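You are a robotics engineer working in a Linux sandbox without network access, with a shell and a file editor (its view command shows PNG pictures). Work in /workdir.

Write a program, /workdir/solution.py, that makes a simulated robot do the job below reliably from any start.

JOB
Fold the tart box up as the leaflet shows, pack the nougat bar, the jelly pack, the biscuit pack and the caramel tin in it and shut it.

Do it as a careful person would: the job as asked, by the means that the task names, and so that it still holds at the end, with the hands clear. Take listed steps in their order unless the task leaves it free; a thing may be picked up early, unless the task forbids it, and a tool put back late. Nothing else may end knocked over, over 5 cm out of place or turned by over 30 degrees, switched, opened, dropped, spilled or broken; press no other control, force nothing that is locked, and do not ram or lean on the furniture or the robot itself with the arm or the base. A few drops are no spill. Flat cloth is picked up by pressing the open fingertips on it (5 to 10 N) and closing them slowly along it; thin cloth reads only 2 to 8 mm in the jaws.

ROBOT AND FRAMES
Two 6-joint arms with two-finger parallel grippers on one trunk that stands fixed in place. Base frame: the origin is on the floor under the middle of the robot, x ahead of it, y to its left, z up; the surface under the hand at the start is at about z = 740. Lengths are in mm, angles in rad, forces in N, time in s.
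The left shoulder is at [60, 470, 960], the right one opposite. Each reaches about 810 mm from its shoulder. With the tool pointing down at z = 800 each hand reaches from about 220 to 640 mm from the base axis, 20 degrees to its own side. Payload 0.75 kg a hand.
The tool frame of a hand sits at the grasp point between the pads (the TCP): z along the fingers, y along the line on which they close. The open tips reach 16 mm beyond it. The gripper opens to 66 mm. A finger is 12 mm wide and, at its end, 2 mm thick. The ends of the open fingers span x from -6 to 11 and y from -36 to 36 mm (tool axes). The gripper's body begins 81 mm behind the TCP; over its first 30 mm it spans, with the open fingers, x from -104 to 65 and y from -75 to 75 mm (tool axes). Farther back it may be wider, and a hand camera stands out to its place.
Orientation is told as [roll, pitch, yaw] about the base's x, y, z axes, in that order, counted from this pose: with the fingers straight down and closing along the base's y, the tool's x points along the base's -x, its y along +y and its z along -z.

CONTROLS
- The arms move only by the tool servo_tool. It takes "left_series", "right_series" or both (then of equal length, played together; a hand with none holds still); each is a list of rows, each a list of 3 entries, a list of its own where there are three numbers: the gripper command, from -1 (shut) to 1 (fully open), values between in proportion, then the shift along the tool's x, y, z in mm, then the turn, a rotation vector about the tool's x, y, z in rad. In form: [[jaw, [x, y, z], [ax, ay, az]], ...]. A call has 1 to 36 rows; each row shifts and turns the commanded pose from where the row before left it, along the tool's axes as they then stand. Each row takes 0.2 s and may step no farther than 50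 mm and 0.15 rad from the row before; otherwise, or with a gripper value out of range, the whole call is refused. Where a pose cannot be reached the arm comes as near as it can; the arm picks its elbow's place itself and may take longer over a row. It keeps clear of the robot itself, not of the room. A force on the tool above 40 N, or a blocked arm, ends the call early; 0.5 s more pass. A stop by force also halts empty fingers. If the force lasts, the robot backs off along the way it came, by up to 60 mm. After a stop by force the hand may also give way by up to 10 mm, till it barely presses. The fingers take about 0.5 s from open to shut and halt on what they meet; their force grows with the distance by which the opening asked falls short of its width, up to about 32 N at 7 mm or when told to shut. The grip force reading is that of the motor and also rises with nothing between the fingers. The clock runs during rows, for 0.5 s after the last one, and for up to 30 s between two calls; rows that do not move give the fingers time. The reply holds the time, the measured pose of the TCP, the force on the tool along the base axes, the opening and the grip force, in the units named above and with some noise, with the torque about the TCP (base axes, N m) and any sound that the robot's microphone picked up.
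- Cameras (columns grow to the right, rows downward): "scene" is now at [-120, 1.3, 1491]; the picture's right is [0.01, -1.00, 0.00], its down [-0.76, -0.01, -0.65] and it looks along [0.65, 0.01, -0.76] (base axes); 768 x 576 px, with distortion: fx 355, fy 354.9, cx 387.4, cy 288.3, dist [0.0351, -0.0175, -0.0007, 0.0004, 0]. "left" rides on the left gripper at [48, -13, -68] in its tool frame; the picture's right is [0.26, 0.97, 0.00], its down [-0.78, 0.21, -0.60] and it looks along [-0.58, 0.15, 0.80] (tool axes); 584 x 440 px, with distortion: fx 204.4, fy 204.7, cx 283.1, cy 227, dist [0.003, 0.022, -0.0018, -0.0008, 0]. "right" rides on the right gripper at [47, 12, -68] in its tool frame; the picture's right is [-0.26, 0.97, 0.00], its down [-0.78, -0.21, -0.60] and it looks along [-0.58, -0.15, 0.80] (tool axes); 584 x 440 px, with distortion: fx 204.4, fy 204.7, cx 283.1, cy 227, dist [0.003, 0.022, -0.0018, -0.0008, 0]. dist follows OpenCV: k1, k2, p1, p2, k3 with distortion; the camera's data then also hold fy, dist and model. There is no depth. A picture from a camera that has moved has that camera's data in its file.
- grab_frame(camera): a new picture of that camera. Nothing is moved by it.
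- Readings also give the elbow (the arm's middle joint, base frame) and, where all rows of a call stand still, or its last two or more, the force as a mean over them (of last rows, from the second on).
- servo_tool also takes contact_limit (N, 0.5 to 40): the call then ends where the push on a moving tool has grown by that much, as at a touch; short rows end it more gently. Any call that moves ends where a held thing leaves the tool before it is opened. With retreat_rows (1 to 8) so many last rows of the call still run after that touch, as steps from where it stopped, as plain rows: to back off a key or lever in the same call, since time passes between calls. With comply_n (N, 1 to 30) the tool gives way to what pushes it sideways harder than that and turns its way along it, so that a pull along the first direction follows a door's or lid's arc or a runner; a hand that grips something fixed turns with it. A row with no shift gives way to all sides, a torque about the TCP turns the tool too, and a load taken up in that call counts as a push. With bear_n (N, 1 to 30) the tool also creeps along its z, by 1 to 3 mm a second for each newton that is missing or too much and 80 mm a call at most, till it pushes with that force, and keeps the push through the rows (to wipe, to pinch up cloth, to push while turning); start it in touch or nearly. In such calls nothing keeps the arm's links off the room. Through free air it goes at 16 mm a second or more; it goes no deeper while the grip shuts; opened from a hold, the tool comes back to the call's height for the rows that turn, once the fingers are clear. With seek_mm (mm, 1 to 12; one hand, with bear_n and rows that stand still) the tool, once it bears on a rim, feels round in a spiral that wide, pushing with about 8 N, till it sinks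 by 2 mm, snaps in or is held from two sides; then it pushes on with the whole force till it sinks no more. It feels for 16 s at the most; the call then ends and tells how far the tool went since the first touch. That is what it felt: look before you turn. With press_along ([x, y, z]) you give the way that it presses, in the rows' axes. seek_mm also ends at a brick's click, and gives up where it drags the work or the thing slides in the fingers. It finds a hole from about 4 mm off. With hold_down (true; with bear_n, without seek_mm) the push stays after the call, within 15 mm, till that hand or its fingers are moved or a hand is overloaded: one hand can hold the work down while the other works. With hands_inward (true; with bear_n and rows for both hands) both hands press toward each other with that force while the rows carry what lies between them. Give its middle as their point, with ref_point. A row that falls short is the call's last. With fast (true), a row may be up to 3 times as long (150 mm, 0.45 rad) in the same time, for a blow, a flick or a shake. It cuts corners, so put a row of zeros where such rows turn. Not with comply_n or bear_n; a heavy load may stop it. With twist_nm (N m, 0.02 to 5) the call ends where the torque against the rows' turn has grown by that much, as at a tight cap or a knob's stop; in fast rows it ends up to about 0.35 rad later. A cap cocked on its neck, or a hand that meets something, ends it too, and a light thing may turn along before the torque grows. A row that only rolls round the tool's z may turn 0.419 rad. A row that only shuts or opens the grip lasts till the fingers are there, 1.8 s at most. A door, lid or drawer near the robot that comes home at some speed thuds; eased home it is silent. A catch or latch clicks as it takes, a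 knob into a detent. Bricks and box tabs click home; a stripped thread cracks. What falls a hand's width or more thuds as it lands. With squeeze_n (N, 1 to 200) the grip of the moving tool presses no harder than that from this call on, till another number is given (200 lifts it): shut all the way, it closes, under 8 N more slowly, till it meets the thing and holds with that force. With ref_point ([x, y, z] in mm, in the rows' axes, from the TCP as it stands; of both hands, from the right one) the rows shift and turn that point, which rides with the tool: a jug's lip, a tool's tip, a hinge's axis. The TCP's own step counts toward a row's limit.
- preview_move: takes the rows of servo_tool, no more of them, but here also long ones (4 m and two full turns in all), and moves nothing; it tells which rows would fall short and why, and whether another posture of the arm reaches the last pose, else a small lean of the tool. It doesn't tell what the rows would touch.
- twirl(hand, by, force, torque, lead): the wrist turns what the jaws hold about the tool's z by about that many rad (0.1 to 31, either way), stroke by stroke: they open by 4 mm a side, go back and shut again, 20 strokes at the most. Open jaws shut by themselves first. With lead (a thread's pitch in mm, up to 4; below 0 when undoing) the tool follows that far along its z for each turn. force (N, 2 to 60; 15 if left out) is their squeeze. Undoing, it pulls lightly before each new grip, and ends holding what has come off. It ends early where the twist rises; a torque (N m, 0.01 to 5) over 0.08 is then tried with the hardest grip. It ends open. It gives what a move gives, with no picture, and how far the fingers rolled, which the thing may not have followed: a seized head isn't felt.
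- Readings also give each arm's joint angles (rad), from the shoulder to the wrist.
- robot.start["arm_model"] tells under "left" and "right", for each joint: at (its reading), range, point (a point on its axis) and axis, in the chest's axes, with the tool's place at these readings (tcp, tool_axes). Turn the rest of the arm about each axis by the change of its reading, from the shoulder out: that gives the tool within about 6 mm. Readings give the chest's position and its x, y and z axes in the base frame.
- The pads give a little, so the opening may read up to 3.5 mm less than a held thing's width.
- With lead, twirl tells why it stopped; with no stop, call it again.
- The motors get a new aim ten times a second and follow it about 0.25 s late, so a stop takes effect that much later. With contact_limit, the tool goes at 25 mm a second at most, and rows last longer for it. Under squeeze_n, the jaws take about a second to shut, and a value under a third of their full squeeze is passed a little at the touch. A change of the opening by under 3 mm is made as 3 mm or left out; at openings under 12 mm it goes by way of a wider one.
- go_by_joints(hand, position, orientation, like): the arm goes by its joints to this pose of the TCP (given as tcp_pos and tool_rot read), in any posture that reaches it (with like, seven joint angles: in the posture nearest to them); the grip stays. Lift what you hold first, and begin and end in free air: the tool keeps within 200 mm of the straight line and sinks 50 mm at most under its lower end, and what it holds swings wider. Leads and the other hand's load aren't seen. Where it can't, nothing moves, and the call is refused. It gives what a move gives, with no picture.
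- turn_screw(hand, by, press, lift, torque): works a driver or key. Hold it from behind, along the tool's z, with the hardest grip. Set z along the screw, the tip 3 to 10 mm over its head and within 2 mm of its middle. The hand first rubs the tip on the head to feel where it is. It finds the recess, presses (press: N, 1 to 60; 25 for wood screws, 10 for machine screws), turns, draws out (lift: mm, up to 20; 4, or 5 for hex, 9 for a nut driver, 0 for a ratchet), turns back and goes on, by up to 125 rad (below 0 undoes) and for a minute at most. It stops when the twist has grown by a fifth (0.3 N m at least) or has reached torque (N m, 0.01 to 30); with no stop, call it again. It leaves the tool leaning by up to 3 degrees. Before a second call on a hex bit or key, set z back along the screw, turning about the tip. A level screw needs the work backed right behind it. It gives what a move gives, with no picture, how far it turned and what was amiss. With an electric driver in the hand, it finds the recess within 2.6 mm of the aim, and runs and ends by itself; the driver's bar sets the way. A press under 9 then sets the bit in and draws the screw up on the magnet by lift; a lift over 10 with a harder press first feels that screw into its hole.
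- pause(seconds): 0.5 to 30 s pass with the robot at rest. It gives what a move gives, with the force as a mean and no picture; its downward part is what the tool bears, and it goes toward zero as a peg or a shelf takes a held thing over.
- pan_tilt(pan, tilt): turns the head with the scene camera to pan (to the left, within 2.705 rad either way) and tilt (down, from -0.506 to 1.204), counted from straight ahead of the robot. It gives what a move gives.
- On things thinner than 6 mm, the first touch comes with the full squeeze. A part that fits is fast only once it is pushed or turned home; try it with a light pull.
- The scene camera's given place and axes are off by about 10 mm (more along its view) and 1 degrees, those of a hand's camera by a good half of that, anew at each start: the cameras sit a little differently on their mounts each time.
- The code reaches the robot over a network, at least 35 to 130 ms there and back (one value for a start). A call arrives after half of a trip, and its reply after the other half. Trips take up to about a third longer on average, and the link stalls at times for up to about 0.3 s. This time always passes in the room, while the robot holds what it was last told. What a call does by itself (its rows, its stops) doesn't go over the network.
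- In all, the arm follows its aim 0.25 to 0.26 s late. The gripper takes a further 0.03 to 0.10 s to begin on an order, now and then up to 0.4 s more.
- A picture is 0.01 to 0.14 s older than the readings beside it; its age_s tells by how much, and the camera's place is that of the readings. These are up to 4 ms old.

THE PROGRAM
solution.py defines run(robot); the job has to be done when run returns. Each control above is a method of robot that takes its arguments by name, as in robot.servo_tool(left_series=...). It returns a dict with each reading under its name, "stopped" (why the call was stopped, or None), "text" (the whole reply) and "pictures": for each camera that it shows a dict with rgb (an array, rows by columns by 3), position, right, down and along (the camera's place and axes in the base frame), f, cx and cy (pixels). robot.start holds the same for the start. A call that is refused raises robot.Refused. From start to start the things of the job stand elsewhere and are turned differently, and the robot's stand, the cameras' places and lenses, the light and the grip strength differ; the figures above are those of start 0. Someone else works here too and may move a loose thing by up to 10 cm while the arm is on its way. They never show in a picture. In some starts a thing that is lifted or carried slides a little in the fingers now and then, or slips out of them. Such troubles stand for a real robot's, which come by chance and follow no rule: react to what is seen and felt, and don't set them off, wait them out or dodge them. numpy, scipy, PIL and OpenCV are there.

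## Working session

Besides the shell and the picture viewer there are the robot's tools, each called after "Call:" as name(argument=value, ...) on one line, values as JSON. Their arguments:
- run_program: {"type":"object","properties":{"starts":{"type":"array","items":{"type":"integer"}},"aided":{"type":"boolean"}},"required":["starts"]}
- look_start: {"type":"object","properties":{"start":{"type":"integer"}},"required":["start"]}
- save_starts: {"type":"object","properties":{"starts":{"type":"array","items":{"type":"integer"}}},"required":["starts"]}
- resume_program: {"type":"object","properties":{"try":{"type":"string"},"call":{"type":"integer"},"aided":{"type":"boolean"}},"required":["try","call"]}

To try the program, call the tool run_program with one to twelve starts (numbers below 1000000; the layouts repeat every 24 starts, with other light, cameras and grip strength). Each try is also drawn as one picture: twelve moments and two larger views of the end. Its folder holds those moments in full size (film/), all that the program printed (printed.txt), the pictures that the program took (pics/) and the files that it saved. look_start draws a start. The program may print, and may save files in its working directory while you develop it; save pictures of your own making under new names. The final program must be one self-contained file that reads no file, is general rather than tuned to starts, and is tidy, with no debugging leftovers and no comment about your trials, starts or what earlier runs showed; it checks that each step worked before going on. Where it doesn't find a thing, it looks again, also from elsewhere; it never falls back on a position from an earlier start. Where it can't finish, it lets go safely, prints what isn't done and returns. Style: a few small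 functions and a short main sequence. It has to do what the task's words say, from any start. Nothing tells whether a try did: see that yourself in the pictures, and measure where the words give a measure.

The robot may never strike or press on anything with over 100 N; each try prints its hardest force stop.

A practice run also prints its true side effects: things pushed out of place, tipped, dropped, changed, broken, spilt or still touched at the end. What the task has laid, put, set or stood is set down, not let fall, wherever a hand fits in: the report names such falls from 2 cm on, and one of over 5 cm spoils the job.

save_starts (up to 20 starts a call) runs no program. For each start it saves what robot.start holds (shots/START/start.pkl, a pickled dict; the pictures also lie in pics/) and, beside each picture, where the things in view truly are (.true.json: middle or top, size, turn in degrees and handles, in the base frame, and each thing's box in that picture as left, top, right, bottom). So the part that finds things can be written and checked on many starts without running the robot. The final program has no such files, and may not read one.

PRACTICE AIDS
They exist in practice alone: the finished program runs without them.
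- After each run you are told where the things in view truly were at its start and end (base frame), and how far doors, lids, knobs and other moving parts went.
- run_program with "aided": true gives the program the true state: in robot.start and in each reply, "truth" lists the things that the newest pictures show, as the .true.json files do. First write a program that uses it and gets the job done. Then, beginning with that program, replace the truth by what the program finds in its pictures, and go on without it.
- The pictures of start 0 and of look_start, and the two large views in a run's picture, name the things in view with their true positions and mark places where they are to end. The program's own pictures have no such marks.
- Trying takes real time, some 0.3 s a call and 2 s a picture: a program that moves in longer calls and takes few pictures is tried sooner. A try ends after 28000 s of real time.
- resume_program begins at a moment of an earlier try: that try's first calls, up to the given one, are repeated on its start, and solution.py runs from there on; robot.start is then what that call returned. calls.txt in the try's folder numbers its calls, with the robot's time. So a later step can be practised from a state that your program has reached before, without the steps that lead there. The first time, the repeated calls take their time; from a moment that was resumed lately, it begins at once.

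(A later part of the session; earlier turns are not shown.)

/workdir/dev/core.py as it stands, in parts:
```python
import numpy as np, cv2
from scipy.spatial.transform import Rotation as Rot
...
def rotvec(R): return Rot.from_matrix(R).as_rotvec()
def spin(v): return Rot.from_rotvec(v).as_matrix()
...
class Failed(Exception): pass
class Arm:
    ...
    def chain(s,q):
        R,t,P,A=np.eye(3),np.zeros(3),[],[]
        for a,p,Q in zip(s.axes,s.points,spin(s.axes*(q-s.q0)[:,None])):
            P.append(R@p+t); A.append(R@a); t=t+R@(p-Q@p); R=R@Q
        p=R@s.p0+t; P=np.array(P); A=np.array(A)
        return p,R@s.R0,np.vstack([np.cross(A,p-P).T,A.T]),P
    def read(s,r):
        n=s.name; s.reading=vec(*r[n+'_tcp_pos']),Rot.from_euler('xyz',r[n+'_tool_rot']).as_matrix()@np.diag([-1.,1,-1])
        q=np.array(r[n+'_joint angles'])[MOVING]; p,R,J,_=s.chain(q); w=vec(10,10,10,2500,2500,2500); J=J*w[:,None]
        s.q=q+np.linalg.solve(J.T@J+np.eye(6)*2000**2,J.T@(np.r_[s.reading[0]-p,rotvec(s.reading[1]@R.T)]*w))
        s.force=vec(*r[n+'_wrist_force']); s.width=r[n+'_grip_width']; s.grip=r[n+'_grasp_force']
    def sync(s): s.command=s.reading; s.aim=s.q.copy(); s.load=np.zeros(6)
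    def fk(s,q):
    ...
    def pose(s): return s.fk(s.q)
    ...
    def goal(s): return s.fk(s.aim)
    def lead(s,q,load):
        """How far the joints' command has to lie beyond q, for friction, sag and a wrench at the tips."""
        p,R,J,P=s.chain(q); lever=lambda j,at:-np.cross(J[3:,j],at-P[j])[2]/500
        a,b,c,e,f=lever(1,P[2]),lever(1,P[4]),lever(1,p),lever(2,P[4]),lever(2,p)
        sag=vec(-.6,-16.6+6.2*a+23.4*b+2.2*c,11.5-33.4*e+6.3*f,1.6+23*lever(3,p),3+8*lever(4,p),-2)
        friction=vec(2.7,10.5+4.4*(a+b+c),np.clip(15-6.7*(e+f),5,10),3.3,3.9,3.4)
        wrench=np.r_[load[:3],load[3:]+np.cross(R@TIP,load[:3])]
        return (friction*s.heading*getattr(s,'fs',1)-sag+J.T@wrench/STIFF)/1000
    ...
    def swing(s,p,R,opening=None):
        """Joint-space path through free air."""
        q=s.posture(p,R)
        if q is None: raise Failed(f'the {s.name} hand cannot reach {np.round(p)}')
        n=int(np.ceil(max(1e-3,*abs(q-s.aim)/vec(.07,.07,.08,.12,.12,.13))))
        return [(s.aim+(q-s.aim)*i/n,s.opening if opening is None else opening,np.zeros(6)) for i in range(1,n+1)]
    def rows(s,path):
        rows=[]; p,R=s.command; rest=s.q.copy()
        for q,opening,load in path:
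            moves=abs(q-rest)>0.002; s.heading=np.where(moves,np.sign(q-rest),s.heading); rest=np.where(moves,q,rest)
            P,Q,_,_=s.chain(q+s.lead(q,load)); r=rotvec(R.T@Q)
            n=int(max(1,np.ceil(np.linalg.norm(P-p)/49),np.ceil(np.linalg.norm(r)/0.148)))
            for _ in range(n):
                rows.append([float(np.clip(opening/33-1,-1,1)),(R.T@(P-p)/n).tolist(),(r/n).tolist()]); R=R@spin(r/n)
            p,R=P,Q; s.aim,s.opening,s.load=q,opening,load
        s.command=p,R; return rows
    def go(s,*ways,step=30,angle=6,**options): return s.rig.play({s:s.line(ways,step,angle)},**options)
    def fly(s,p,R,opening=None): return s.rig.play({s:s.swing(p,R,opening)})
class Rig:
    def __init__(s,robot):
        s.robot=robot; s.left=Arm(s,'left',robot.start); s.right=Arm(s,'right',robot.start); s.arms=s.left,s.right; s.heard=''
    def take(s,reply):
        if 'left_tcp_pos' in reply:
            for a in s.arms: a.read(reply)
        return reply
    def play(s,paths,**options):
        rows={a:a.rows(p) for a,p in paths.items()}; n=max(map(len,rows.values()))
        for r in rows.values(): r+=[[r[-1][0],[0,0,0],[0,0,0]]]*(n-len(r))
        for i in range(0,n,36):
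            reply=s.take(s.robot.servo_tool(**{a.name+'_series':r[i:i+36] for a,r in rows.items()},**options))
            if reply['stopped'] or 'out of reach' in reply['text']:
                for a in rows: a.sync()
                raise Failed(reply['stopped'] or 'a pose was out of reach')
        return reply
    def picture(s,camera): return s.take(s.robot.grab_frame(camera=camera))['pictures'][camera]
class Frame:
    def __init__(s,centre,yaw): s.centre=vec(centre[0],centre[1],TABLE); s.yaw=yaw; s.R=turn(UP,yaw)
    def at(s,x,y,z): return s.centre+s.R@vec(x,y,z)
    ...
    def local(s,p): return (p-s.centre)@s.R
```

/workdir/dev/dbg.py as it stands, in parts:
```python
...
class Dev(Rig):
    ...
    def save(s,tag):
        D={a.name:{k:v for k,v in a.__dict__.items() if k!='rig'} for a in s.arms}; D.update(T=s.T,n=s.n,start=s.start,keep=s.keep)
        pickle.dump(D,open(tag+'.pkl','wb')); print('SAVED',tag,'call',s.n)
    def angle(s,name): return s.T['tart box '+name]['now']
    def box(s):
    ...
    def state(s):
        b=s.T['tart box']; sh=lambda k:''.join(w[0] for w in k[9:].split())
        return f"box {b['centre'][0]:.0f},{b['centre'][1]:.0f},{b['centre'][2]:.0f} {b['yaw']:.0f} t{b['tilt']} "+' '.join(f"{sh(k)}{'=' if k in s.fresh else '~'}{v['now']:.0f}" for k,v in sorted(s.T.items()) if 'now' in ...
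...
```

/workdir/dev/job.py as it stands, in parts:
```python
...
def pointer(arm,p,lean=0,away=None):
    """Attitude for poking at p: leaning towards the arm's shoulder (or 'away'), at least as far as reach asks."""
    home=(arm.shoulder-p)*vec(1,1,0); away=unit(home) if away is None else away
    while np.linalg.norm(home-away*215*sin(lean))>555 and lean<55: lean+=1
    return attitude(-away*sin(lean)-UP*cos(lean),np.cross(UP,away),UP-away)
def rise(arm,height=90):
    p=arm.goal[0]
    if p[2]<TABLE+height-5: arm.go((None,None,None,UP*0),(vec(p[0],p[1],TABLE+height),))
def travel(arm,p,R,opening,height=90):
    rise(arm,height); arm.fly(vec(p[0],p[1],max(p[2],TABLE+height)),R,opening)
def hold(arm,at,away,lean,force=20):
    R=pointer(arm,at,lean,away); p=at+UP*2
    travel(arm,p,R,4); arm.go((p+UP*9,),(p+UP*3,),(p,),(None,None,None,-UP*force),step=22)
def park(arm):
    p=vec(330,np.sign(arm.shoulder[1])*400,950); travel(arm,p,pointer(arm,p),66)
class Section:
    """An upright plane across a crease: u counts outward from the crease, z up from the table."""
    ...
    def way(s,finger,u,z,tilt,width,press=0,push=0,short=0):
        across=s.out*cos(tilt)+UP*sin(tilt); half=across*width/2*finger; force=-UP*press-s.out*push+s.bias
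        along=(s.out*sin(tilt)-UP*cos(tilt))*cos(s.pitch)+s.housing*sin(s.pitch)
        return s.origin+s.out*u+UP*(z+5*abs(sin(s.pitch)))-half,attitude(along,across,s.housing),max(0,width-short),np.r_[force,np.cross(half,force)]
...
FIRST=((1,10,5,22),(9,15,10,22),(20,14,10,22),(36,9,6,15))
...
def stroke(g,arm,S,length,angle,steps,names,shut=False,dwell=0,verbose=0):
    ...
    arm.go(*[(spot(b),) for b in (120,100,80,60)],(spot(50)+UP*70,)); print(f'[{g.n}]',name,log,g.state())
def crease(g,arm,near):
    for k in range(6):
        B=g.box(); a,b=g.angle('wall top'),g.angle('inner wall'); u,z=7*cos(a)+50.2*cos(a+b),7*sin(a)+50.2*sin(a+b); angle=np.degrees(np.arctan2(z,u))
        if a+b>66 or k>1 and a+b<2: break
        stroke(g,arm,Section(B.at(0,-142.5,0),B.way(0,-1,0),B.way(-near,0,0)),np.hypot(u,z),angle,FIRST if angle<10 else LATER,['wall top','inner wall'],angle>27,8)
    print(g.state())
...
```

```bash
cd /workdir; python3 - <<'EOF'
s=open('dev/job.py').read()
j=s.index('def crease(')
s=s[:j]+'''NAMES=['front wall','wall top','inner wall','left side','right side','left front ear','right front ear']
def say(g,arm,tag,names=NAMES):
    B=Frame(g.T['tart box']['centre'],g.T['tart box']['yaw'])
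    print(f'[{g.n}]',tag,' '.join(f'{g.angle(k):.0f}'+'~'*('tart box '+k not in g.fresh) for k in names),'e',np.round(B.local(arm.pose[0])-B.local(arm.goal[0]))[1:],'w',arm.width,'F',np.round(arm.force@B.R)[1:],'box',g.T['tart box']['centre'])
def on(along,off,a): return along*cos(a)+off*sin(a),3+along*sin(a)-off*cos(a)
def frontsec(g,near): B=g.box(); return Section(B.at(0,-91.6,0),B.way(0,-1,0),B.way(-near,0,0))
def sweep(g,arm,near):
    S=frontsec(g,near)
    p,R,_,_=S.way(1,120,2,-42,40); travel(arm,p,R,40); arm.go((p+UP*10,),(p,),S.way(1,102,2,-42,40),step=15); say(g,arm,'under')
    arm.go(*[S.way(1,*on(100,3,a),-42+a*.2,40) for a in range(5,96,9)],step=10); say(g,arm,'up'); g.take(g.robot.pause(seconds=4))
    arm.go(*[S.way(1,*on(100,3,a),-42+a*.2,66) for a in range(86,49,-9)],S.way(1,*on(135,3,50),-32,66)); say(g,arm,'off')
def crease(g,arm,near,low=8):
    S=frontsec(g,near); f=g.angle('front wall')
    travel(arm,*S.way(-1,*on(130,-17,f),f-86,40)[:2],40); arm.go(S.way(-1,*on(130,-17,f),f-86,40),S.way(-1,*on(44,-14,f),f-88,36),S.way(-1,*on(44,-3,f),f-88,12),step=12); say(g,arm,'astride')
    for part in np.linspace(0,1,13)[1:].reshape(3,4):
        arm.go(*[S.way(-1,*on(44,-1.5,f+(low-f)*k),f-88+(133-f)*k,12) for k in part],step=6,angle=4); say(g,arm,f'roll {part[-1]:.1f}')
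    g.take(g.robot.pause(seconds=8))
    arm.go(*[S.way(-1,*on(44-10*k,-1.5-8*k,low+(30-low)*k),45-35*k,12+50*k) for k in np.linspace(0,1,7)[1:]]); say(g,arm,'open')
    rise(arm,110); say(g,arm,'off')
def tuck(g,arm,near):
    S=frontsec(g,near); f=g.angle('front wall'); a0=max(f-8,4)
    p,R,_,_=S.way(1,on(70,3,a0)[0]+8,max(3,on(46,3,a0)[1]),-45,66); travel(arm,p,R,66,110); arm.go((p+UP*10,),(p,),step=15)
    for part in np.linspace(a0,84,9).reshape(3,3):
        arm.go(*[S.way(1,*on(45,3,a),-45,66) for a in part],step=8); say(g,arm,f'up {part[-1]:.0f}')
    for u,z,t,back in ((-37,72,-30,7),(-37,62,-22,6),(-37,56,-17,5),(-37,51,-12,5),(-34,41,-5,4),(-28,32,0,4),(-20,26,0,4),(-10,24,0,3)):
        arm.go(S.way(-1,u,z,t,(back-u)/cos(t),3),step=4,angle=4); say(g,arm,f'down {u,z}')
    arm.go(S.way(-1,-10,24,0,13,short=13),(None,),(None,)); say(g,arm,'pinch')
    arm.go(S.way(-1,-18,24,0,30),(None,)); rise(arm); say(g,arm,'off')
'''
open('dev/job.py','w').write(s)
EOF
cat > solution.py <<'EOF'
import sys; sys.path.insert(0,'/workdir/dev')
from job import *
def run(robot):
    g=Dev(robot,resume=('054','ears')); F,H=g.left,g.right; B=g.box()
    stroke(g,F,Section(B.at(0,-142.5,0),B.way(0,-1,0),B.way(-1,0,0)),57.2,0,FIRST,['wall top','inner wall'])
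    hold(H,B.at(0,35,3),B.way(0,1,0),38,22); sweep(g,F,1)
    hold(H,B.at(0,190,3),B.way(0,1,0),35,22); g.picture('scene'); g.save('swept')
    crease(g,F,1); hold(H,B.at(0,35,3),B.way(0,1,0),38,22); g.picture('scene'); g.save('creased')
    tuck(g,F,1); g.picture('scene')
    print(g.state())
EOF
```

```text
(no output)
```

Call:
resume_program(try="054_start21", call=107, aided=true)

```text
start 21: the program crashed; ended at 361 s after 50 calls; force stops 0; side effects: tart box is still touched; picture: runs/056_start21/film.png
truly, at the start (base frame, mm): tart box middle [459.0, 6.0, 741.0], turned -170.0 degrees; nougat bar middle [436.0, 375.0, 749.0], turned -77.0 degrees; tart box inside top [459.0, 4.0, 743.0], turned -170.0 degrees; jelly pack middle [598.0, 345.0, 749.0], turned -168.0 degrees; biscuit pack middle [491.0, -494.0, 749.0], turned -168.0 degrees; caramel tin middle [323.0, -387.0, 749.0], turned 152.0 degrees; tart box right back ear middle [368.0, -128.0, 741.0], turned to 0.0 degrees (shut 90.0, open 0.0); tart box right front ear middle [328.0, 102.0, 741.0], turned to -0.0 degrees (shut 90.0, open 0.0); tart box right side middle [348.0, -13.0, 741.0], turned to 0.0 degrees (shut 90.0, open 0.0); tart box wall top middle [434.0, 150.0, 741.0], turned to -0.0 degrees (shut 90.0, open 0.0); tart box inner wall middle [429.0, 178.0, 741.0], turned to 0.0 degrees (shut 90.0, open 0.0); tart box front wall middle [439.0, 121.0, 741.0], turned to -0.0 degrees (shut 90.0, open 0.0); tart box right lid wing middle [398.0, -241.0, 741.0], turned to 0.0 degrees (shut 90.0, open 0.0); tart box back wall middle [479.0, -110.0, 741.0], turned to -0.0 degrees (shut 90.0, open 0.0); tart box lid middle [498.0, -220.0, 741.0], turned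 to 0.0 degrees (shut 90.0, open 0.0); tart box left front ear middle [549.0, 141.0, 741.0], turned to -0.0 degrees (shut 90.0, open 0.0)
truly, at the end (base frame, mm): tart box middle [433.0, 61.0, 741.0], turned -176.0 degrees; nougat bar middle [436.0, 375.0, 749.0], turned -77.0 degrees; tart box inside top [433.0, 59.0, 743.0], turned -176.0 degrees; jelly pack middle [598.0, 345.0, 749.0], turned -168.0 degrees; biscuit pack middle [491.0, -494.0, 749.0], turned -168.0 degrees; caramel tin middle [323.0, -387.0, 749.0], turned 152.0 degrees; tart box inner wall middle [426.0, 170.0, 807.0], turned to 35.8 degrees (shut 90.0, open 0.0); tart box wall top middle [425.0, 186.0, 784.0], turned to 42.2 degrees (shut 90.0, open 0.0); tart box left back ear middle [503.0, -28.0, 772.0], turned to 79.6 degrees (shut 90.0, open 0.0); tart box back wall middle [440.0, -56.0, 741.0], turned to 0.0 degrees (shut 90.0, open 0.0); tart box front wall middle [426.0, 169.0, 761.0], turned to 49.2 degrees (shut 90.0, open 0.0); tart box right back ear middle [375.0, -37.0, 772.0], turned to 78.8 degrees (shut 90.0, open 0.0); tart box left side middle [524.0, 67.0, 767.0], turned to 78.5 degrees (shut 90.0, open 0.0); tart box left front ear middle [490.0, 159.0, 772.0], turned to 77.5 degrees (shut 90.0, open 0.0); tart box right front ear middle [363.0, 151.0, 772.0], turned to 77.5 degrees (shut 90.0, open 0.0); tart box right side middle [341.0, 55.0, 767.0], turned to 78.5 degrees (shut 90.0, open 0.0)
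truly, parts that move: tart box right back ear turns from 90 (shut) to 0 (open) degrees: 0 at the start, -0.3 to 133.8 on the way, 78.8 at the end; tart box right front ear turns from 90 (shut) to 0 (open) degrees: -0 at the start, -0.3 to 116.3 on the way, 77.5 at the end; tart box right side turns from 90 (shut) to 0 (open) degrees: 0 at the start, 0 to 90.3 on the way, 78.5 at the end; tart box wall top turns from 90 (shut) to 0 (open) degrees: -0 at the start, -0 to 88.2 on the way, 42.2 at the end; tart box inner wall turns from 90 (shut) to 0 (open) degrees: 0 at the start, 0 to 64.6 on the way, 35.8 at the end; tart box front wall turns from 90 (shut) to 0 (open) degrees: -0 at the start, -0.1 to 92.3 on the way, 49.2 at the end; tart box right lid wing turns from 90 (shut) to 0 (open) degrees: 0 at the start, 0 to 0.1 on the way, 0.1 at the end; tart box back wall turns from 90 (shut) to 0 (open) degrees: -0 at the start, -0.1 to -0 on the way, 0 at the end
ll 141
[144] up 31 33 51 11 70 71 67 66 e [ 2. -0.] w 66.0 F [-2. -6.] box [433.0, 61.0, 741.0]
[145] up 57 55 51 11 70 70 74 74 e [-0. -2.] w 66.0 F [-2. -8.] box [433.0, 61.0, 741.0]
[146] up 84 78 46 10 70 70 86 86 e [-3. -2.] w 66.0 F [-9.  4.] box [433.0, 61.0, 741.0]
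[147] down (-37, 72) 85 46 15 71 71 98 98 e [3. 8.] w 55.4 F [-10.  14.] box [433.0, 61.0, 741.0]
[148] down (-37, 62) 85 47 23 72 72 101 101 e [ 5. 10.] w 55.1 F [-8. 15.] box [433.0, 61.0, 741.0]
[149] down (-37, 56) 86 48 26 74 74 104 104 e [ 6. 12.] w 55.1 F [-7. 16.] box [433.0, 61.0, 741.0]
[150] down (-37, 51) 88 48 30 75 75 108 108 e [ 8. 13.] w 54.9 F [-5. 13.] box [433.0, 61.0, 741.0]
[151] down (-34, 41) 91 34 48 76 76 111 111 e [11. 17.] w 53.6 F [-5. 17.] box [433.0, 61.0, 741.0]
[152] down (-28, 32) 92 28 58 77 77 113 113 e [16. 22.] w 52.0 F [-3. 19.] box [433.0, 61.0, 741.0]
[153] down (-20, 26) 91 28 58 77 77 112 112 e [19. 28.] w 52.0 F [ 9. 37.] box [433.0, 61.0, 741.0]
[154] down (-10, 24) 87 28 62 78 78 107 107 e [20. 30.] w 51.7 F [ 8. 20.] box [433.0, 61.0, 741.0]
[155] pinch 86 28 63 78 78 106 106 e [19. 30.] w 51.5 F [-0. 32.] box [433.0, 61.0, 741.0]
  !! 157 ['stopped in row 4 (left hand): the held thing left the tool; the commanded pose is now the measured one']
Traceback (most recent call last):
  File "solution.py", line 9, in run
    tuck(g,F,1); g.picture('scene')
    ~~~~^^^^^^^
  File "/workdir/dev/job.py", line 109, in tuck
    arm.go(S.way(-1,-18,24,0,30),(None,)); rise(arm); say(g,arm,'off')
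                                           ~~~~^^^^^
  File "/workdir/dev/job.py", line 10, in rise
    if p[2]<TABLE+height-5: arm.go((None,None,None,UP*0),(vec(p[0],p[1],TABLE+height),))
                            ~~~~~~^^^^^^^^^^^^^^^^^^^^^^^^^^^^^^^^^^^^^^^^^^^^^^^^^^^^^^
  File "/workdir/dev/core.py", line 96, in go
    def go(s,*ways,step=30,angle=6,**options): return s.rig.play({s:s.line(ways,step,angle)},**options)
                                                      ~~~~~~~~~~^^^^^^^^^^^^^^^^^^^^^^^^^^^^^^^^^^^^^^^
  File "/workdir/dev/core.py", line 112, in play
    raise Failed(reply['stopped'] or 'a pose was out of reach')
core.Failed: stopped in row 4 (left hand): the held thing left the tool; the commanded pose is now the measured one
```

```bash
cd /workdir; head -18 runs/056_start21/printed.txt | cut -c1-220; rm -f view/a.png; python3 - <<'EOF'
import cv2,glob,numpy as np
fs=sorted(glob.glob('runs/056_start21/film/*.png')); print(fs)
im=cv2.imread(fs[-1]); print(im.shape)
EOF
```

```text
  !! 107 ['taken']
[116] p0 0 w56 g6 d-0 | 1:2+2 w56 g9 d-0 b-0 | 9:6+6 w55 g16 d-0 b0 | 20:12+13 w55 g14 d0 b-0 | 36:14+28 w53 g7 d-0 b-0 -> 0+8
[122] under 1 1 10 72 78 67 66 e [3. 3.] w 39.8 F [-4.  4.] box [436.0, 65.0, 741.0]
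[123] up 82 8 18 71 71 86 86 e [-1.  0.] w 39.8 F [-7.  0.] box [436.0, 65.0, 741.0]
[125] off 44 1 11 71 71 68 69 e [2. 3.] w 65.8 F [ 5. -3.] box [436.0, 64.0, 741.0]
SAVED swept call 129
[131] astride 44 1 11 71~ 71~ 68 69 e [4. 2.] w 11.7 F [-5.  3.] box [435.0, 64.0, 742.0]
[132] roll 0.3 42 6 16 71~ 71~ 67 67 e [5. 5.] w 12.2 F [-4.  4.] box [435.0, 64.0, 742.0]
[133] roll 0.7 36 43 19 71~ 71~ 67 66 e [6. 9.] w 12.2 F [-7.  9.] box [435.0, 64.0, 742.0]
[134] roll 1.0 17 88 21 71~ 71~ 67 67 e [2. 7.] w 13.3 F [-14.   8.] box [435.0, 64.0, 742.0]
[136] open 21 51 11 71~ 71~ 67 66 e [1. 2.] w 62.1 F [ 8. -4.] box [435.0, 64.0, 742.0]
[137] off 21 51 11 71~ 71~ 67 66~ e [ 1. -0.] w 62.1 F [-1. -6.] box [435.0, 64.0, 742.0]
SAVED creased call 141
[144] up 31 33 51 11 70 71 67 66 e [ 2. -0.] w 66.0 F [-2. -6.] box [433.0, 61.0, 741.0]
[145] up 57 55 51 11 70 70 74 74 e [-0. -2.] w 66.0 F [-2. -8.] box [433.0, 61.0, 741.0]
[146] up 84 78 46 10 70 70 86 86 e [-3. -2.] w 66.0 F [-9.  4.] box [433.0, 61.0, 741.0]
[147] down (-37, 72) 85 46 15 71 71 98 98 e [3. 8.] w 55.4 F [-10.  14.] box [433.0, 61.0, 741.0]
[148] down (-37, 62) 85 47 23 72 72 101 101 e [ 5. 10.] w 55.1 F [-8. 15.] box [433.0, 61.0, 741.0]
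['runs/056_start21/film/00_166s.png', 'runs/056_start21/film/01_176s.png', 'runs/056_start21/film/02_196s.png', 'runs/056_start21/film/03_208s.png', 'runs/056_start21/film/04_237s.png', 'runs/056_start21/film/05_250s.png', 'runs/056_start21/film/06_268s.png', 'runs/056_start21/film/07_285s.png', 'runs/056_start21/film/08_306s.png', 'runs/056_start21/film/09_327s.png', 'runs/056_start21/film/10_356s.png', 'runs/056_start21/film/11_361s.png']
(400, 640, 3)
```

```bash
cd /workdir; python3 - <<'EOF'
s=open('dev/job.py').read()
s=s.replace("def crease(g,arm,near,low=8):","def crease(g,arm,near,low=0):")
s=s.replace("f-88+(133-f)*k,12) for k in part]","f-88+(136-f)*k,12-3*k,12*k) for k in part]")
s=s.replace("45-35*k,12+50*k) for k","48-38*k,12+50*k) for k")
s=s.replace("((-37,72,-30,7),(-37,62,-22,6),(-37,56,-17,5),(-37,51,-12,5),(-34,41,-5,4),(-28,32,0,4),(-20,26,0,4),(-10,24,0,3))","((-28,72,-37,8),(-31,62,-24,7),(-33,56,-17,6),(-33,51,-12,5),(-31,42,-5,4),(-26,34,0,4),(-19,28,0,4),(-10,24,0,3))")
s=s.replace("arm.go(S.way(-1,-18,24,0,30),(None,)); rise(arm); say(g,arm,'off')","g.save('pinched'); arm.go(S.way(-1,-25,24,0,45),(None,),(None,)); rise(arm); say(g,arm,'off')")
open('dev/job.py','w').write(s)
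EOF
cat > solution.py <<'EOF'
import sys; sys.path.insert(0,'/workdir/dev')
from job import *
def run(robot):
    g=Dev(robot,resume=('056','swept')); F,H=g.left,g.right; B=g.box()
    crease(g,F,1); hold(H,B.at(0,35,3),B.way(0,1,0),38,22); g.picture('scene'); g.save('creased')
    tuck(g,F,1); g.picture('scene')
    print(g.state())
EOF
```

```text
(no output)
```

Call:
resume_program(try="056_start21", call=129, aided=true)

```text
start 21: the program crashed; ended at 314 s after 3 calls; force stops 0; side effects: tart box front is still touched; tart box roll is still touched; tart box inner is still touched; tart box lid is still touched; picture: runs/057_start21/film.png
truly, at the start (base frame, mm): tart box middle [459.0, 6.0, 741.0], turned -170.0 degrees; nougat bar middle [436.0, 375.0, 749.0], turned -77.0 degrees; tart box inside top [459.0, 4.0, 743.0], turned -170.0 degrees; jelly pack middle [598.0, 345.0, 749.0], turned -168.0 degrees; biscuit pack middle [491.0, -494.0, 749.0], turned -168.0 degrees; caramel tin middle [323.0, -387.0, 749.0], turned 152.0 degrees; tart box right back ear middle [368.0, -128.0, 741.0], turned to 0.0 degrees (shut 90.0, open 0.0); tart box right front ear middle [328.0, 102.0, 741.0], turned to -0.0 degrees (shut 90.0, open 0.0); tart box right side middle [348.0, -13.0, 741.0], turned to 0.0 degrees (shut 90.0, open 0.0); tart box wall top middle [434.0, 150.0, 741.0], turned to -0.0 degrees (shut 90.0, open 0.0); tart box inner wall middle [429.0, 178.0, 741.0], turned to 0.0 degrees (shut 90.0, open 0.0); tart box front wall middle [439.0, 121.0, 741.0], turned to -0.0 degrees (shut 90.0, open 0.0); tart box right lid wing middle [398.0, -241.0, 741.0], turned to 0.0 degrees (shut 90.0, open 0.0); tart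 box back wall middle [479.0, -110.0, 741.0], turned to -0.0 degrees (shut 90.0, open 0.0); tart box lid middle [498.0, -220.0, 741.0], turned to 0.0 degrees (shut 90.0, open 0.0); tart box left front ear middle [549.0, 141.0, 741.0], turned to -0.0 degrees (shut 90.0, open 0.0)
truly, at the end (base frame, mm): tart box middle [435.0, 64.0, 742.0], turned -176.0 degrees; nougat bar middle [436.0, 375.0, 749.0], turned -77.0 degrees; tart box inside top [436.0, 63.0, 743.0], turned -176.0 degrees; jelly pack middle [598.0, 345.0, 749.0], turned -168.0 degrees; biscuit pack middle [491.0, -494.0, 749.0], turned -168.0 degrees; caramel tin middle [323.0, -387.0, 749.0], turned 152.0 degrees; tart box wall top middle [426.0, 200.0, 774.0], turned to 11.1 degrees (shut 90.0, open 0.0); tart box inner wall middle [425.0, 211.0, 799.0], turned to 22.0 degrees (shut 90.0, open 0.0); tart box front wall middle [427.0, 177.0, 756.0], turned to 35.4 degrees (shut 90.0, open 0.0); tart box lid middle [452.0, -164.0, 741.0], turned to 0.0 degrees (shut 90.0, open 0.0); tart box left front ear middle [498.0, 169.0, 774.0], turned to 66.6 degrees (shut 90.0, open 0.0); tart box back wall middle [444.0, -53.0, 742.0], turned to -0.0 degrees (shut 90.0, open 0.0); tart box right front ear middle [359.0, 159.0, 774.0], turned to 66.1 degrees (shut 90.0, open 0.0); tart box left lid wing middle [554.0, -160.0, 742.0], turned to 0.1 degrees (shut 90.0, open 0.0); tart box right lid wing middle [350.0, -175.0, 742.0], turned to 0.1 degrees (shut 90.0, open 0.0); tart box left back ear middle [510.0, -24.0, 775.0], turned to 79.6 degrees (shut 90.0, open 0.0)
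truly, parts that move: tart box right back ear turns from 90 (shut) to 0 (open) degrees: 0 at the start, 0 to 78.9 on the way, 78.8 at the end; tart box right front ear turns from 90 (shut) to 0 (open) degrees: -0 at the start, -0 to 86.7 on the way, 66.1 at the end; tart box right side turns from 90 (shut) to 0 (open) degrees: 0 at the start, 0 to 77.6 on the way, 71.3 at the end; tart box wall top turns from 90 (shut) to 0 (open) degrees: -0 at the start, -0 to 14.4 on the way, 11.1 at the end; tart box inner wall turns from 90 (shut) to 0 (open) degrees: 0 at the start, 0 to 27.8 on the way, 22 at the end; tart box front wall turns from 90 (shut) to 0 (open) degrees: -0 at the start, -0.1 to 82.3 on the way, 35.4 at the end; tart box right lid wing turns from 90 (shut) to 0 (open) degrees: 0 at the start, 0 to 0.1 on the way, 0.1 at the end; tart box back wall turns from 90 (shut) to 0 (open) degrees: -0 at the start, -0 to -0 on the way, -0 at the end
  !! 129 ['taken']
[131] astride 44 1 11 71~ 71~ 68 69 e [4. 2.] w 11.7 F [-4.  4.] box [435.0, 64.0, 742.0]
  !! 132 ['stopped in row 8 (left hand): the held thing left the tool; the commanded pose is now the measured one']
Traceback (most recent call last):
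  File "solution.py", line 5, in run
    crease(g,F,1); hold(H,B.at(0,35,3),B.way(0,1,0),38,22); g.picture('scene'); g.save('creased')
    ~~~~~~^^^^^^^
  File "/workdir/dev/job.py", line 97, in crease
    arm.go(*[S.way(-1,*on(44,-1.5,f+(low-f)*k),f-88+(136-f)*k,12-3*k,12*k) for k in part],step=6,angle=4); say(g,arm,f'roll {part[-1]:.1f}')
    ~~~~~~^^^^^^^^^^^^^^^^^^^^^^^^^^^^^^^^^^^^^^^^^^^^^^^^^^^^^^^^^^^^^^^^^^^^^^^^^^^^^^^^^^^^^^^^^^^^^^^
  File "/workdir/dev/core.py", line 96, in go
    def go(s,*ways,step=30,angle=6,**options): return s.rig.play({s:s.line(ways,step,angle)},**options)
                                                      ~~~~~~~~~~^^^^^^^^^^^^^^^^^^^^^^^^^^^^^^^^^^^^^^^
  File "/workdir/dev/core.py", line 112, in play
    raise Failed(reply['stopped'] or 'a pose was out of reach')
core.Failed: stopped in row 8 (left hand): the held thing left the tool; the commanded pose is now the measured one
```

```bash
cd /workdir; python3 - <<'EOF'
s=open('dev/core.py').read()
i=s.index("    def rows(s,path):"); j=s.index("    def go(s,*ways")
s=s[:i]+'''    def rows(s,path):
        """Rows for servo_tool, each with the number of the path's step that it belongs to."""
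        rows=[]; p,R=s.command; rest=s.q.copy()
        for k,(q,opening,load) in enumerate(path):
            moves=abs(q-rest)>0.002; s.heading=np.where(moves,np.sign(q-rest),s.heading); rest=np.where(moves,q,rest)
            P,Q,_,_=s.chain(q+s.lead(q,load)); r=rotvec(R.T@Q)
            n=int(max(1,np.ceil(np.linalg.norm(P-p)/49),np.ceil(np.linalg.norm(r)/0.148)))
            for _ in range(n):
                rows.append((k,[float(np.clip(opening/33-1,-1,1)),(R.T@(P-p)/n).tolist(),(r/n).tolist()])); R=R@spin(r/n)
            p,R=P,Q; s.aim,s.opening,s.load=q,opening,load
        s.command=p,R; return rows
    def resync(s):
        """After a stop the commanded pose is known only roughly; a move by joints sets it anew."""
        p,R,_,_=s.chain(s.aim+s.lead(s.aim,s.load))
        s.rig.take(s.rig.robot.go_by_joints(hand=s.name,position=p.tolist(),orientation=Rot.from_matrix(R@np.diag([-1.,1,-1])).as_euler('xyz').tolist()))
        s.command=p,R; s.unsure=False
'''+s[j:]
s=s.replace("def fly(s,p,R,opening=None): return s.rig.play({s:s.swing(p,R,opening)})","""def fly(s,p,R,opening=None):
        if getattr(s,'unsure',0): s.resync()
        return s.rig.play({s:s.swing(p,R,opening)})""")
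s=s.replace("def sync(s): s.command=s.reading; s.aim=s.q.copy(); s.load=np.zeros(6)","def sync(s,unsure=False): s.command=s.reading; s.aim=s.q.copy(); s.load=np.zeros(6); s.unsure=unsure")
i=s.index("    def play(s,paths"); j=s.index("    def picture(")
s=s[:i]+'''    def play(s,paths,**options):
        rows={a:a.rows(p) for a,p in paths.items()}; n=max(map(len,rows.values()))
        for r in rows.values(): r+=[(r[-1][0],[r[-1][1][0],[0,0,0],[0,0,0]])]*(n-len(r))
        for i in range(0,n,36):
            reply=s.take(s.robot.servo_tool(**{a.name+'_series':[row for _,row in r[i:i+36]] for a,r in rows.items()},**options))
            if reply['stopped'] or 'out of reach' in reply['text']:
                for a in rows: a.sync(True)
                if 'left the tool' not in reply['text']: raise Failed(reply['stopped'] or 'a pose was out of reach')
                done=i+int(re.search(r'in row (\\d+)',reply['text'])[1])-1
                return s.play({a:paths[a][r[done][0]:] for a,r in rows.items()},**options)
        return reply
'''+s[j:]
s=s.replace("import numpy as np, cv2","import re, numpy as np, cv2")
open('dev/core.py','w').write(s)
EOF
grep -rn "go_by_joints" runs/*/solution.py | head -3 | cut -c1-260
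```

```text
runs/008_start18/solution.py:32:    r=robot.go_by_joints(hand='left',position=[400,300,900],orientation=[0,-0.3,-0.5]); print(r['time_s'],r['left_tcp_pos'],r['left_tool_rot'])
runs/008_start18/solution.py:33:    r=robot.go_by_joints(hand='left',position=[400,300,900],orientation=[0,-0.3,-0.5]); print(r['time_s'],r['left_tcp_pos'],r['left_tool_rot'])
```

Call:
resume_program(try="056_start21", call=129, aided=true)

```text
start 21: the program crashed; ended at 358 s after 25 calls; force stops 1, the hardest at 49 N; side effects: tart box is still touched; tart box inner is still touched; picture: runs/058_start21/film.png
truly, at the start (base frame, mm): tart box middle [459.0, 6.0, 741.0], turned -170.0 degrees; nougat bar middle [436.0, 375.0, 749.0], turned -77.0 degrees; tart box inside top [459.0, 4.0, 743.0], turned -170.0 degrees; jelly pack middle [598.0, 345.0, 749.0], turned -168.0 degrees; biscuit pack middle [491.0, -494.0, 749.0], turned -168.0 degrees; caramel tin middle [323.0, -387.0, 749.0], turned 152.0 degrees; tart box right back ear middle [368.0, -128.0, 741.0], turned to 0.0 degrees (shut 90.0, open 0.0); tart box right front ear middle [328.0, 102.0, 741.0], turned to -0.0 degrees (shut 90.0, open 0.0); tart box right side middle [348.0, -13.0, 741.0], turned to 0.0 degrees (shut 90.0, open 0.0); tart box wall top middle [434.0, 150.0, 741.0], turned to -0.0 degrees (shut 90.0, open 0.0); tart box inner wall middle [429.0, 178.0, 741.0], turned to 0.0 degrees (shut 90.0, open 0.0); tart box front wall middle [439.0, 121.0, 741.0], turned to -0.0 degrees (shut 90.0, open 0.0); tart box right lid wing middle [398.0, -241.0, 741.0], turned to 0.0 degrees (shut 90.0, open 0.0); tart box back wall middle [479.0, -110.0, 741.0], turned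 to -0.0 degrees (shut 90.0, open 0.0); tart box lid middle [498.0, -220.0, 741.0], turned to 0.0 degrees (shut 90.0, open 0.0); tart box left front ear middle [549.0, 141.0, 741.0], turned to -0.0 degrees (shut 90.0, open 0.0)
truly, at the end (base frame, mm): tart box middle [433.0, 61.0, 741.0], turned -176.0 degrees; nougat bar middle [436.0, 375.0, 749.0], turned -77.0 degrees; tart box inside top [434.0, 59.0, 743.0], turned -176.0 degrees; jelly pack middle [598.0, 345.0, 749.0], turned -168.0 degrees; biscuit pack middle [491.0, -494.0, 749.0], turned -168.0 degrees; caramel tin middle [323.0, -387.0, 749.0], turned 152.0 degrees; tart box inner wall middle [430.0, 119.0, 795.0], turned to 5.7 degrees (shut 90.0, open 0.0); tart box wall top middle [428.0, 147.0, 793.0], turned to 80.1 degrees (shut 90.0, open 0.0); tart box front wall middle [427.0, 152.0, 767.0], turned to 91.6 degrees (shut 90.0, open 0.0); tart box left front ear middle [492.0, 137.0, 769.0], turned to 122.6 degrees (shut 90.0, open 0.0); tart box left back ear middle [500.0, -28.0, 769.0], turned to 79.6 degrees (shut 90.0, open 0.0); tart box right front ear middle [365.0, 129.0, 769.0], turned to 122.4 degrees (shut 90.0, open 0.0); tart box back wall middle [441.0, -56.0, 742.0], turned to 0.0 degrees (shut 90.0, open 0.0); tart box right back ear middle [380.0, -37.0, 769.0], turned to 78.8 degrees (shut 90.0, open 0.0); tart box left side middle [521.0, 67.0, 767.0], turned to 86.2 degrees (shut 90.0, open 0.0); tart box right side middle [345.0, 55.0, 767.0], turned to 86.2 degrees (shut 90.0, open 0.0)
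truly, parts that move: tart box right back ear turns from 90 (shut) to 0 (open) degrees: 0 at the start, 0 to 78.8 on the way, 78.8 at the end; tart box right front ear turns from 90 (shut) to 0 (open) degrees: -0 at the start, -0 to 122.4 on the way, 122.4 at the end; tart box right side turns from 90 (shut) to 0 (open) degrees: 0 at the start, 0 to 86.2 on the way, 86.2 at the end; tart box wall top turns from 90 (shut) to 0 (open) degrees: -0 at the start, -0 to 108 on the way, 80.1 at the end; tart box inner wall turns from 90 (shut) to 0 (open) degrees: 0 at the start, 0 to 23 on the way, 5.7 at the end; tart box front wall turns from 90 (shut) to 0 (open) degrees: -0 at the start, -0 to 93.3 on the way, 91.6 at the end; tart box right lid wing turns from 90 (shut) to 0 (open) degrees: 0 at the start, 0 to 0.1 on the way, 0.1 at the end; tart box back wall turns from 90 (shut) to 0 (open) degrees: -0 at the start, -0.1 to -0 on the way, 0 at the end
4.] box [435.0, 64.0, 742.0]
[137] off 14 63 11 71~ 71~ 67 66~ e [2. 1.] w 61.9 F [-1. -5.] box [435.0, 64.0, 742.0]
SAVED creased call 141
[144] up 26 30 63 11 71 71 67 66 e [3. 2.] w 66.0 F [-1. -6.] box [433.0, 61.0, 741.0]
[145] up 55 52 63 11 70 70 72 72 e [ 0. -2.] w 66.0 F [-4. -6.] box [433.0, 61.0, 741.0]
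[146] up 84 80 53 10 70 70 93 93 e [-1. -1.] w 66.0 F [-10.   2.] box [433.0, 61.0, 741.0]
[147] down (-28, 72) 82 61 12 74 74 101 101 e [1. 0.] w 45.2 F [-4.  6.] box [433.0, 61.0, 741.0]
[148] down (-31, 62) 88 63 13 77 77 111 111 e [3. 4.] w 41.6 F [-6.  8.] box [433.0, 61.0, 741.0]
[149] down (-33, 56) 92 64 14 80 80 117 117 e [4. 7.] w 41.9 F [-5.  8.] box [433.0, 61.0, 741.0]
[150] down (-33, 51) 93 65 15 82 82 121 121 e [7. 9.] w 39.5 F [-5.  9.] box [433.0, 61.0, 741.0]
[151] down (-31, 42) 93 65 17 82 82 122 122 e [ 7. 17.] w 35.1 F [-10.  19.] box [433.0, 61.0, 741.0]
[152] down (-26, 34) 93 66 18 83 83 122 122 e [11. 24.] w 29.9 F [-10.  23.] box [433.0, 61.0, 741.0]
[153] down (-19, 28) 92 73 12 85 85 122 122 e [15. 29.] w 24.2 F [ 4. 34.] box [433.0, 61.0, 741.0]
  !! 154 ['stopped in row 2 (left hand): the force on the tool passed its limit at 49 N (the readings are from after the stop); the commanded pose is now the measured one']
Traceback (most recent call last):
  File "solution.py", line 6, in run
    tuck(g,F,1); g.picture('scene')
    ~~~~^^^^^^^
  File "/workdir/dev/job.py", line 107, in tuck
    arm.go(S.way(-1,u,z,t,(back-u)/cos(t),3),step=4,angle=4); say(g,arm,f'down {u,z}')
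    ~~~~~~^^^^^^^^^^^^^^^^^^^^^^^^^^^^^^^^^^^^^^^^^^^^^^^^^^
  File "/workdir/dev/core.py", line 102, in go
    def go(s,*ways,step=30,angle=6,**options): return s.rig.play({s:s.line(ways,step,angle)},**options)
                                                      ~~~~~~~~~~^^^^^^^^^^^^^^^^^^^^^^^^^^^^^^^^^^^^^^^
  File "/workdir/dev/core.py", line 120, in play
    if 'left the tool' not in reply['text']: raise Failed(reply['stopped'] or 'a pose was out of reach')
                                             ^^^^^^^^^^^^^^^^^^^^^^^^^^^^^^^^^^^^^^^^^^^^^^^^^^^^^^^^^^^
core.Failed: stopped in row 2 (left hand): the force on the tool passed its limit at 49 N (the readings are from after the stop); the commanded pose is now the measured one
```

```bash
cd /workdir; cat >> dev/job.py <<'EOF'
def nudge(g,arm,s,Y=-50,e=-1):
    B=g.box(); p=B.at(s*112,Y,38); R=pointer(arm,p,25,B.way(0,e,0)); travel(arm,p,R,0); arm.go((p,),(B.at(s*91,Y,38),),(None,),(p,),step=10); rise(arm)
def lift(g,arm,near,top=32):
    S=frontsec(g,near); a,b=g.angle('wall top'),g.angle('inner wall')
    def grip(f,t,w,**k):
        u,z=on(58,0,f); return S.way(0,u+20*cos(90+t)+1.5,z+20*sin(90+t),t,w,**k)
    p,R,_,_=grip(0,a+b-90,40); travel(arm,p,R,40); arm.go((p,),grip(0,a+b-90,0),(None,),(None,),squeeze_n=20); say(g,arm,'grip')
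    arm.go(*[grip(f,a+b-90+f*.7,0) for f in np.linspace(0,top,6)[1:]],step=6); say(g,arm,'lifted'); g.take(g.robot.pause(seconds=4))
    arm.go(grip(top*.6,a+b-90+top*.45,0),(None,None,40),squeeze_n=200); rise(arm,110); say(g,arm,'off')
EOF
cat > solution.py <<'EOF'
import sys; sys.path.insert(0,'/workdir/dev')
from job import *
def run(robot):
    g=Dev(robot,resume=('054','inner')); F,H=g.left,g.right; B=g.box()
    hold(H,B.at(0,35,3),B.way(0,1,0),38,22)
    lift(g,F,1,50); nudge(g,F,-1); nudge(g,F,1); g.picture('scene'); print(g.state()); g.save('lifted')
    tuck(g,F,1); g.picture('scene')
    print(g.state())
EOF
```

```text
(no output)
```

Call:
resume_program(try="054_start21", call=137, aided=true)

```text
start 21: the program crashed; ended at 382 s after 29 calls; force stops 1, the hardest at 44 N; side effects: tart box is still touched; tart box inner is still touched; picture: runs/059_start21/film.png
truly, at the start (base frame, mm): tart box middle [459.0, 6.0, 741.0], turned -170.0 degrees; nougat bar middle [436.0, 375.0, 749.0], turned -77.0 degrees; tart box inside top [459.0, 4.0, 743.0], turned -170.0 degrees; jelly pack middle [598.0, 345.0, 749.0], turned -168.0 degrees; biscuit pack middle [491.0, -494.0, 749.0], turned -168.0 degrees; caramel tin middle [323.0, -387.0, 749.0], turned 152.0 degrees; tart box right back ear middle [368.0, -128.0, 741.0], turned to 0.0 degrees (shut 90.0, open 0.0); tart box right front ear middle [328.0, 102.0, 741.0], turned to -0.0 degrees (shut 90.0, open 0.0); tart box right side middle [348.0, -13.0, 741.0], turned to 0.0 degrees (shut 90.0, open 0.0); tart box wall top middle [434.0, 150.0, 741.0], turned to -0.0 degrees (shut 90.0, open 0.0); tart box inner wall middle [429.0, 178.0, 741.0], turned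 to 0.0 degrees (shut 90.0, open 0.0); tart box front wall middle [439.0, 121.0, 741.0], turned to -0.0 degrees (shut 90.0, open 0.0); tart box right lid wing middle [398.0, -241.0, 741.0], turned to 0.0 degrees (shut 90.0, open 0.0); tart box back wall middle [479.0, -110.0, 741.0], turned to -0.0 degrees (shut 90.0, open 0.0); tart box lid middle [498.0, -220.0, 741.0], turned to 0.0 degrees (shut 90.0, open 0.0); tart box left front ear middle [549.0, 141.0, 741.0], turned to -0.0 degrees (shut 90.0, open 0.0)
truly, at the end (base frame, mm): tart box middle [436.0, 63.0, 741.0], turned -176.0 degrees; nougat bar middle [436.0, 375.0, 749.0], turned -77.0 degrees; tart box inside top [436.0, 62.0, 743.0], turned -176.0 degrees; jelly pack middle [598.0, 345.0, 749.0], turned -168.0 degrees; biscuit pack middle [491.0, -494.0, 749.0], turned -168.0 degrees; caramel tin middle [323.0, -387.0, 749.0], turned 152.0 degrees; tart box inner wall middle [433.0, 123.0, 799.0], turned to 77.5 degrees (shut 90.0, open 0.0); tart box wall top middle [431.0, 149.0, 796.0], turned to 5.6 degrees (shut 90.0, open 0.0); tart box front wall middle [431.0, 152.0, 767.0], turned to 95.8 degrees (shut 90.0, open 0.0); tart box back wall middle [444.0, -54.0, 742.0], turned to 0.0 degrees (shut 90.0, open 0.0); tart box right front ear middle [364.0, 132.0, 772.0], turned to 120.2 degrees (shut 90.0, open 0.0); tart box left back ear middle [508.0, -26.0, 773.0], turned to 79.6 degrees (shut 90.0, open 0.0); tart box right back ear middle [377.0, -34.0, 773.0], turned to 78.8 degrees (shut 90.0, open 0.0); tart box left side middle [529.0, 69.0, 766.0], turned to 75.8 degrees (shut 90.0, open 0.0); tart box right side middle [344.0, 58.0, 766.0], turned to 75.7 degrees (shut 90.0, open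 0.0); tart box lid middle [451.0, -165.0, 742.0], turned to -0.0 degrees (shut 90.0, open 0.0)
truly, parts that move: tart box right back ear turns from 90 (shut) to 0 (open) degrees: 0 at the start, 0 to 78.9 on the way, 78.8 at the end; tart box right front ear turns from 90 (shut) to 0 (open) degrees: -0 at the start, -0 to 120.2 on the way, 120.2 at the end; tart box right side turns from 90 (shut) to 0 (open) degrees: 0 at the start, 0 to 80.2 on the way, 75.7 at the end; tart box wall top turns from 90 (shut) to 0 (open) degrees: -0 at the start, -0 to 14.7 on the way, 5.6 at the end; tart box inner wall turns from 90 (shut) to 0 (open) degrees: 0 at the start, 0 to 137.3 on the way, 77.5 at the end; tart box front wall turns from 90 (shut) to 0 (open) degrees: -0 at the start, -0.1 to 96.6 on the way, 95.8 at the end; tart box right lid wing turns from 90 (shut) to 0 (open) degrees: 0 at the start, 0 to 0.1 on the way, 0.1 at the end; tart box back wall turns from 90 (shut) to 0 (open) degrees: -0 at the start, -0 to -0 on the way, 0 at the end
-1.] w 2.1 F [-12.  -2.] box [437.0, 65.0, 741.0]
[146] off 24 1 74 71 72 67 66 e [1. 0.] w 39.8 F [-2. -5.] box [437.0, 64.0, 741.0]
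box 436,64,741 -176 t0 fw=18 iw=74 lbe~80 lfe=66 ls=80 rbe=79 rfe~66 rs=80 wt~1
SAVED lifted call 153
[157] up 29 33 1~ 74 77 77 67 66~ e [3. 1.] w 65.8 F [-1. -7.] box [436.0, 64.0, 741.0]
[158] up 56 50 1~ 74 72 72 73 66~ e [-1. -4.] w 66.0 F [-4. -8.] box [436.0, 64.0, 741.0]
[159] up 84 79 1~ 74 71 71 86 66~ e [-2. -4.] w 66.0 F [-8. -0.] box [436.0, 64.0, 741.0]
[160] down (-28, 72) 85 1~ 71 72 72 90 66~ e [2. 5.] w 45.5 F [-6.  8.] box [436.0, 64.0, 741.0]
[161] down (-31, 62) 91 1~ 73 73 73 100 66~ e [5. 9.] w 42.1 F [-6. 11.] box [436.0, 64.0, 741.0]
[162] down (-33, 56) 94 1~ 74 74 74 106 66~ e [ 6. 11.] w 42.1 F [-5. 13.] box [436.0, 64.0, 741.0]
[163] down (-33, 51) 94 1~ 75 75 75 107 66~ e [ 8. 15.] w 39.5 F [-5. 14.] box [436.0, 64.0, 741.0]
[164] down (-31, 42) 95 1~ 76 76 76 108 66~ e [ 9. 22.] w 37.4 F [-11.  21.] box [436.0, 64.0, 741.0]
[165] down (-26, 34) 97 1~ 76 76 75 119 66~ e [10. 27.] w 29.4 F [-13.  26.] box [436.0, 63.0, 741.0]
  !! 166 ['stopped in row 2 (left hand): the force on the tool passed its limit at 44 N (the readings are from after the stop); the commanded pose is now the measured one']
Traceback (most recent call last):
  File "solution.py", line 7, in run
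    tuck(g,F,1); g.picture('scene')
    ~~~~^^^^^^^
  File "/workdir/dev/job.py", line 107, in tuck
    arm.go(S.way(-1,u,z,t,(back-u)/cos(t),3),step=4,angle=4); say(g,arm,f'down {u,z}')
    ~~~~~~^^^^^^^^^^^^^^^^^^^^^^^^^^^^^^^^^^^^^^^^^^^^^^^^^^
  File "/workdir/dev/core.py", line 102, in go
    def go(s,*ways,step=30,angle=6,**options): return s.rig.play({s:s.line(ways,step,angle)},**options)
                                                      ~~~~~~~~~~^^^^^^^^^^^^^^^^^^^^^^^^^^^^^^^^^^^^^^^
  File "/workdir/dev/core.py", line 120, in play
    if 'left the tool' not in reply['text']: raise Failed(reply['stopped'] or 'a pose was out of reach')
                                             ^^^^^^^^^^^^^^^^^^^^^^^^^^^^^^^^^^^^^^^^^^^^^^^^^^^^^^^^^^^
core.Failed: stopped in row 2 (left hand): the force on the tool passed its limit at 44 N (the readings are from after the stop); the commanded pose is now the measured one
```

```bash
cd /workdir; cat >> dev/job.py <<'EOF'
def press_side(g,arm,s,force,dwell,Y=-50):
    B=g.box(); name=('left','right')[s>0]+' side'
    def spot(a): return B.at(s*(86.5+42*cos(a)+5*sin(a)),Y,3+42*sin(a)-5*cos(a))
    R=pointer(arm,spot(55),25,B.way(0,-1,0)); travel(arm,spot(55),R,0); arm.go((spot(55),))
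    arm.go(*[(spot(a),) for a in np.linspace(55,135,8)],step=10); log=[]
    for a,f in zip((140,144,148,152),force):
        arm.go((spot(a),None,None,B.way(-s*sin(a),0,cos(a))*f),(None,),(None,),(None,)); g.picture('scene'); log.append(f'{f}N:{g.angle(name):.1f} e{(arm.pose[0]-arm.goal[0])@B.R} F{np.round(arm.force@B.R)}')
    g.take(g.robot.pause(seconds=dwell)); print(name,*log,g.angle(name))
    arm.go((None,None,None,UP*0),*[(spot(a),) for a in np.linspace(140,60,6)],step=15); rise(arm)
EOF
cat > solution.py <<'EOF'
import sys; sys.path.insert(0,'/workdir/dev')
from job import *
def run(robot):
    g=Dev(robot,resume=('050','sides')); F,H=g.left,g.right; B=g.box()
    press_side(g,F,1,(5,10,15,20),10); press_side(g,F,-1,(5,10,15,20),10); park(F); g.picture('scene'); print(g.state()); g.save('pressed')
EOF
```

```text
(no output)
```

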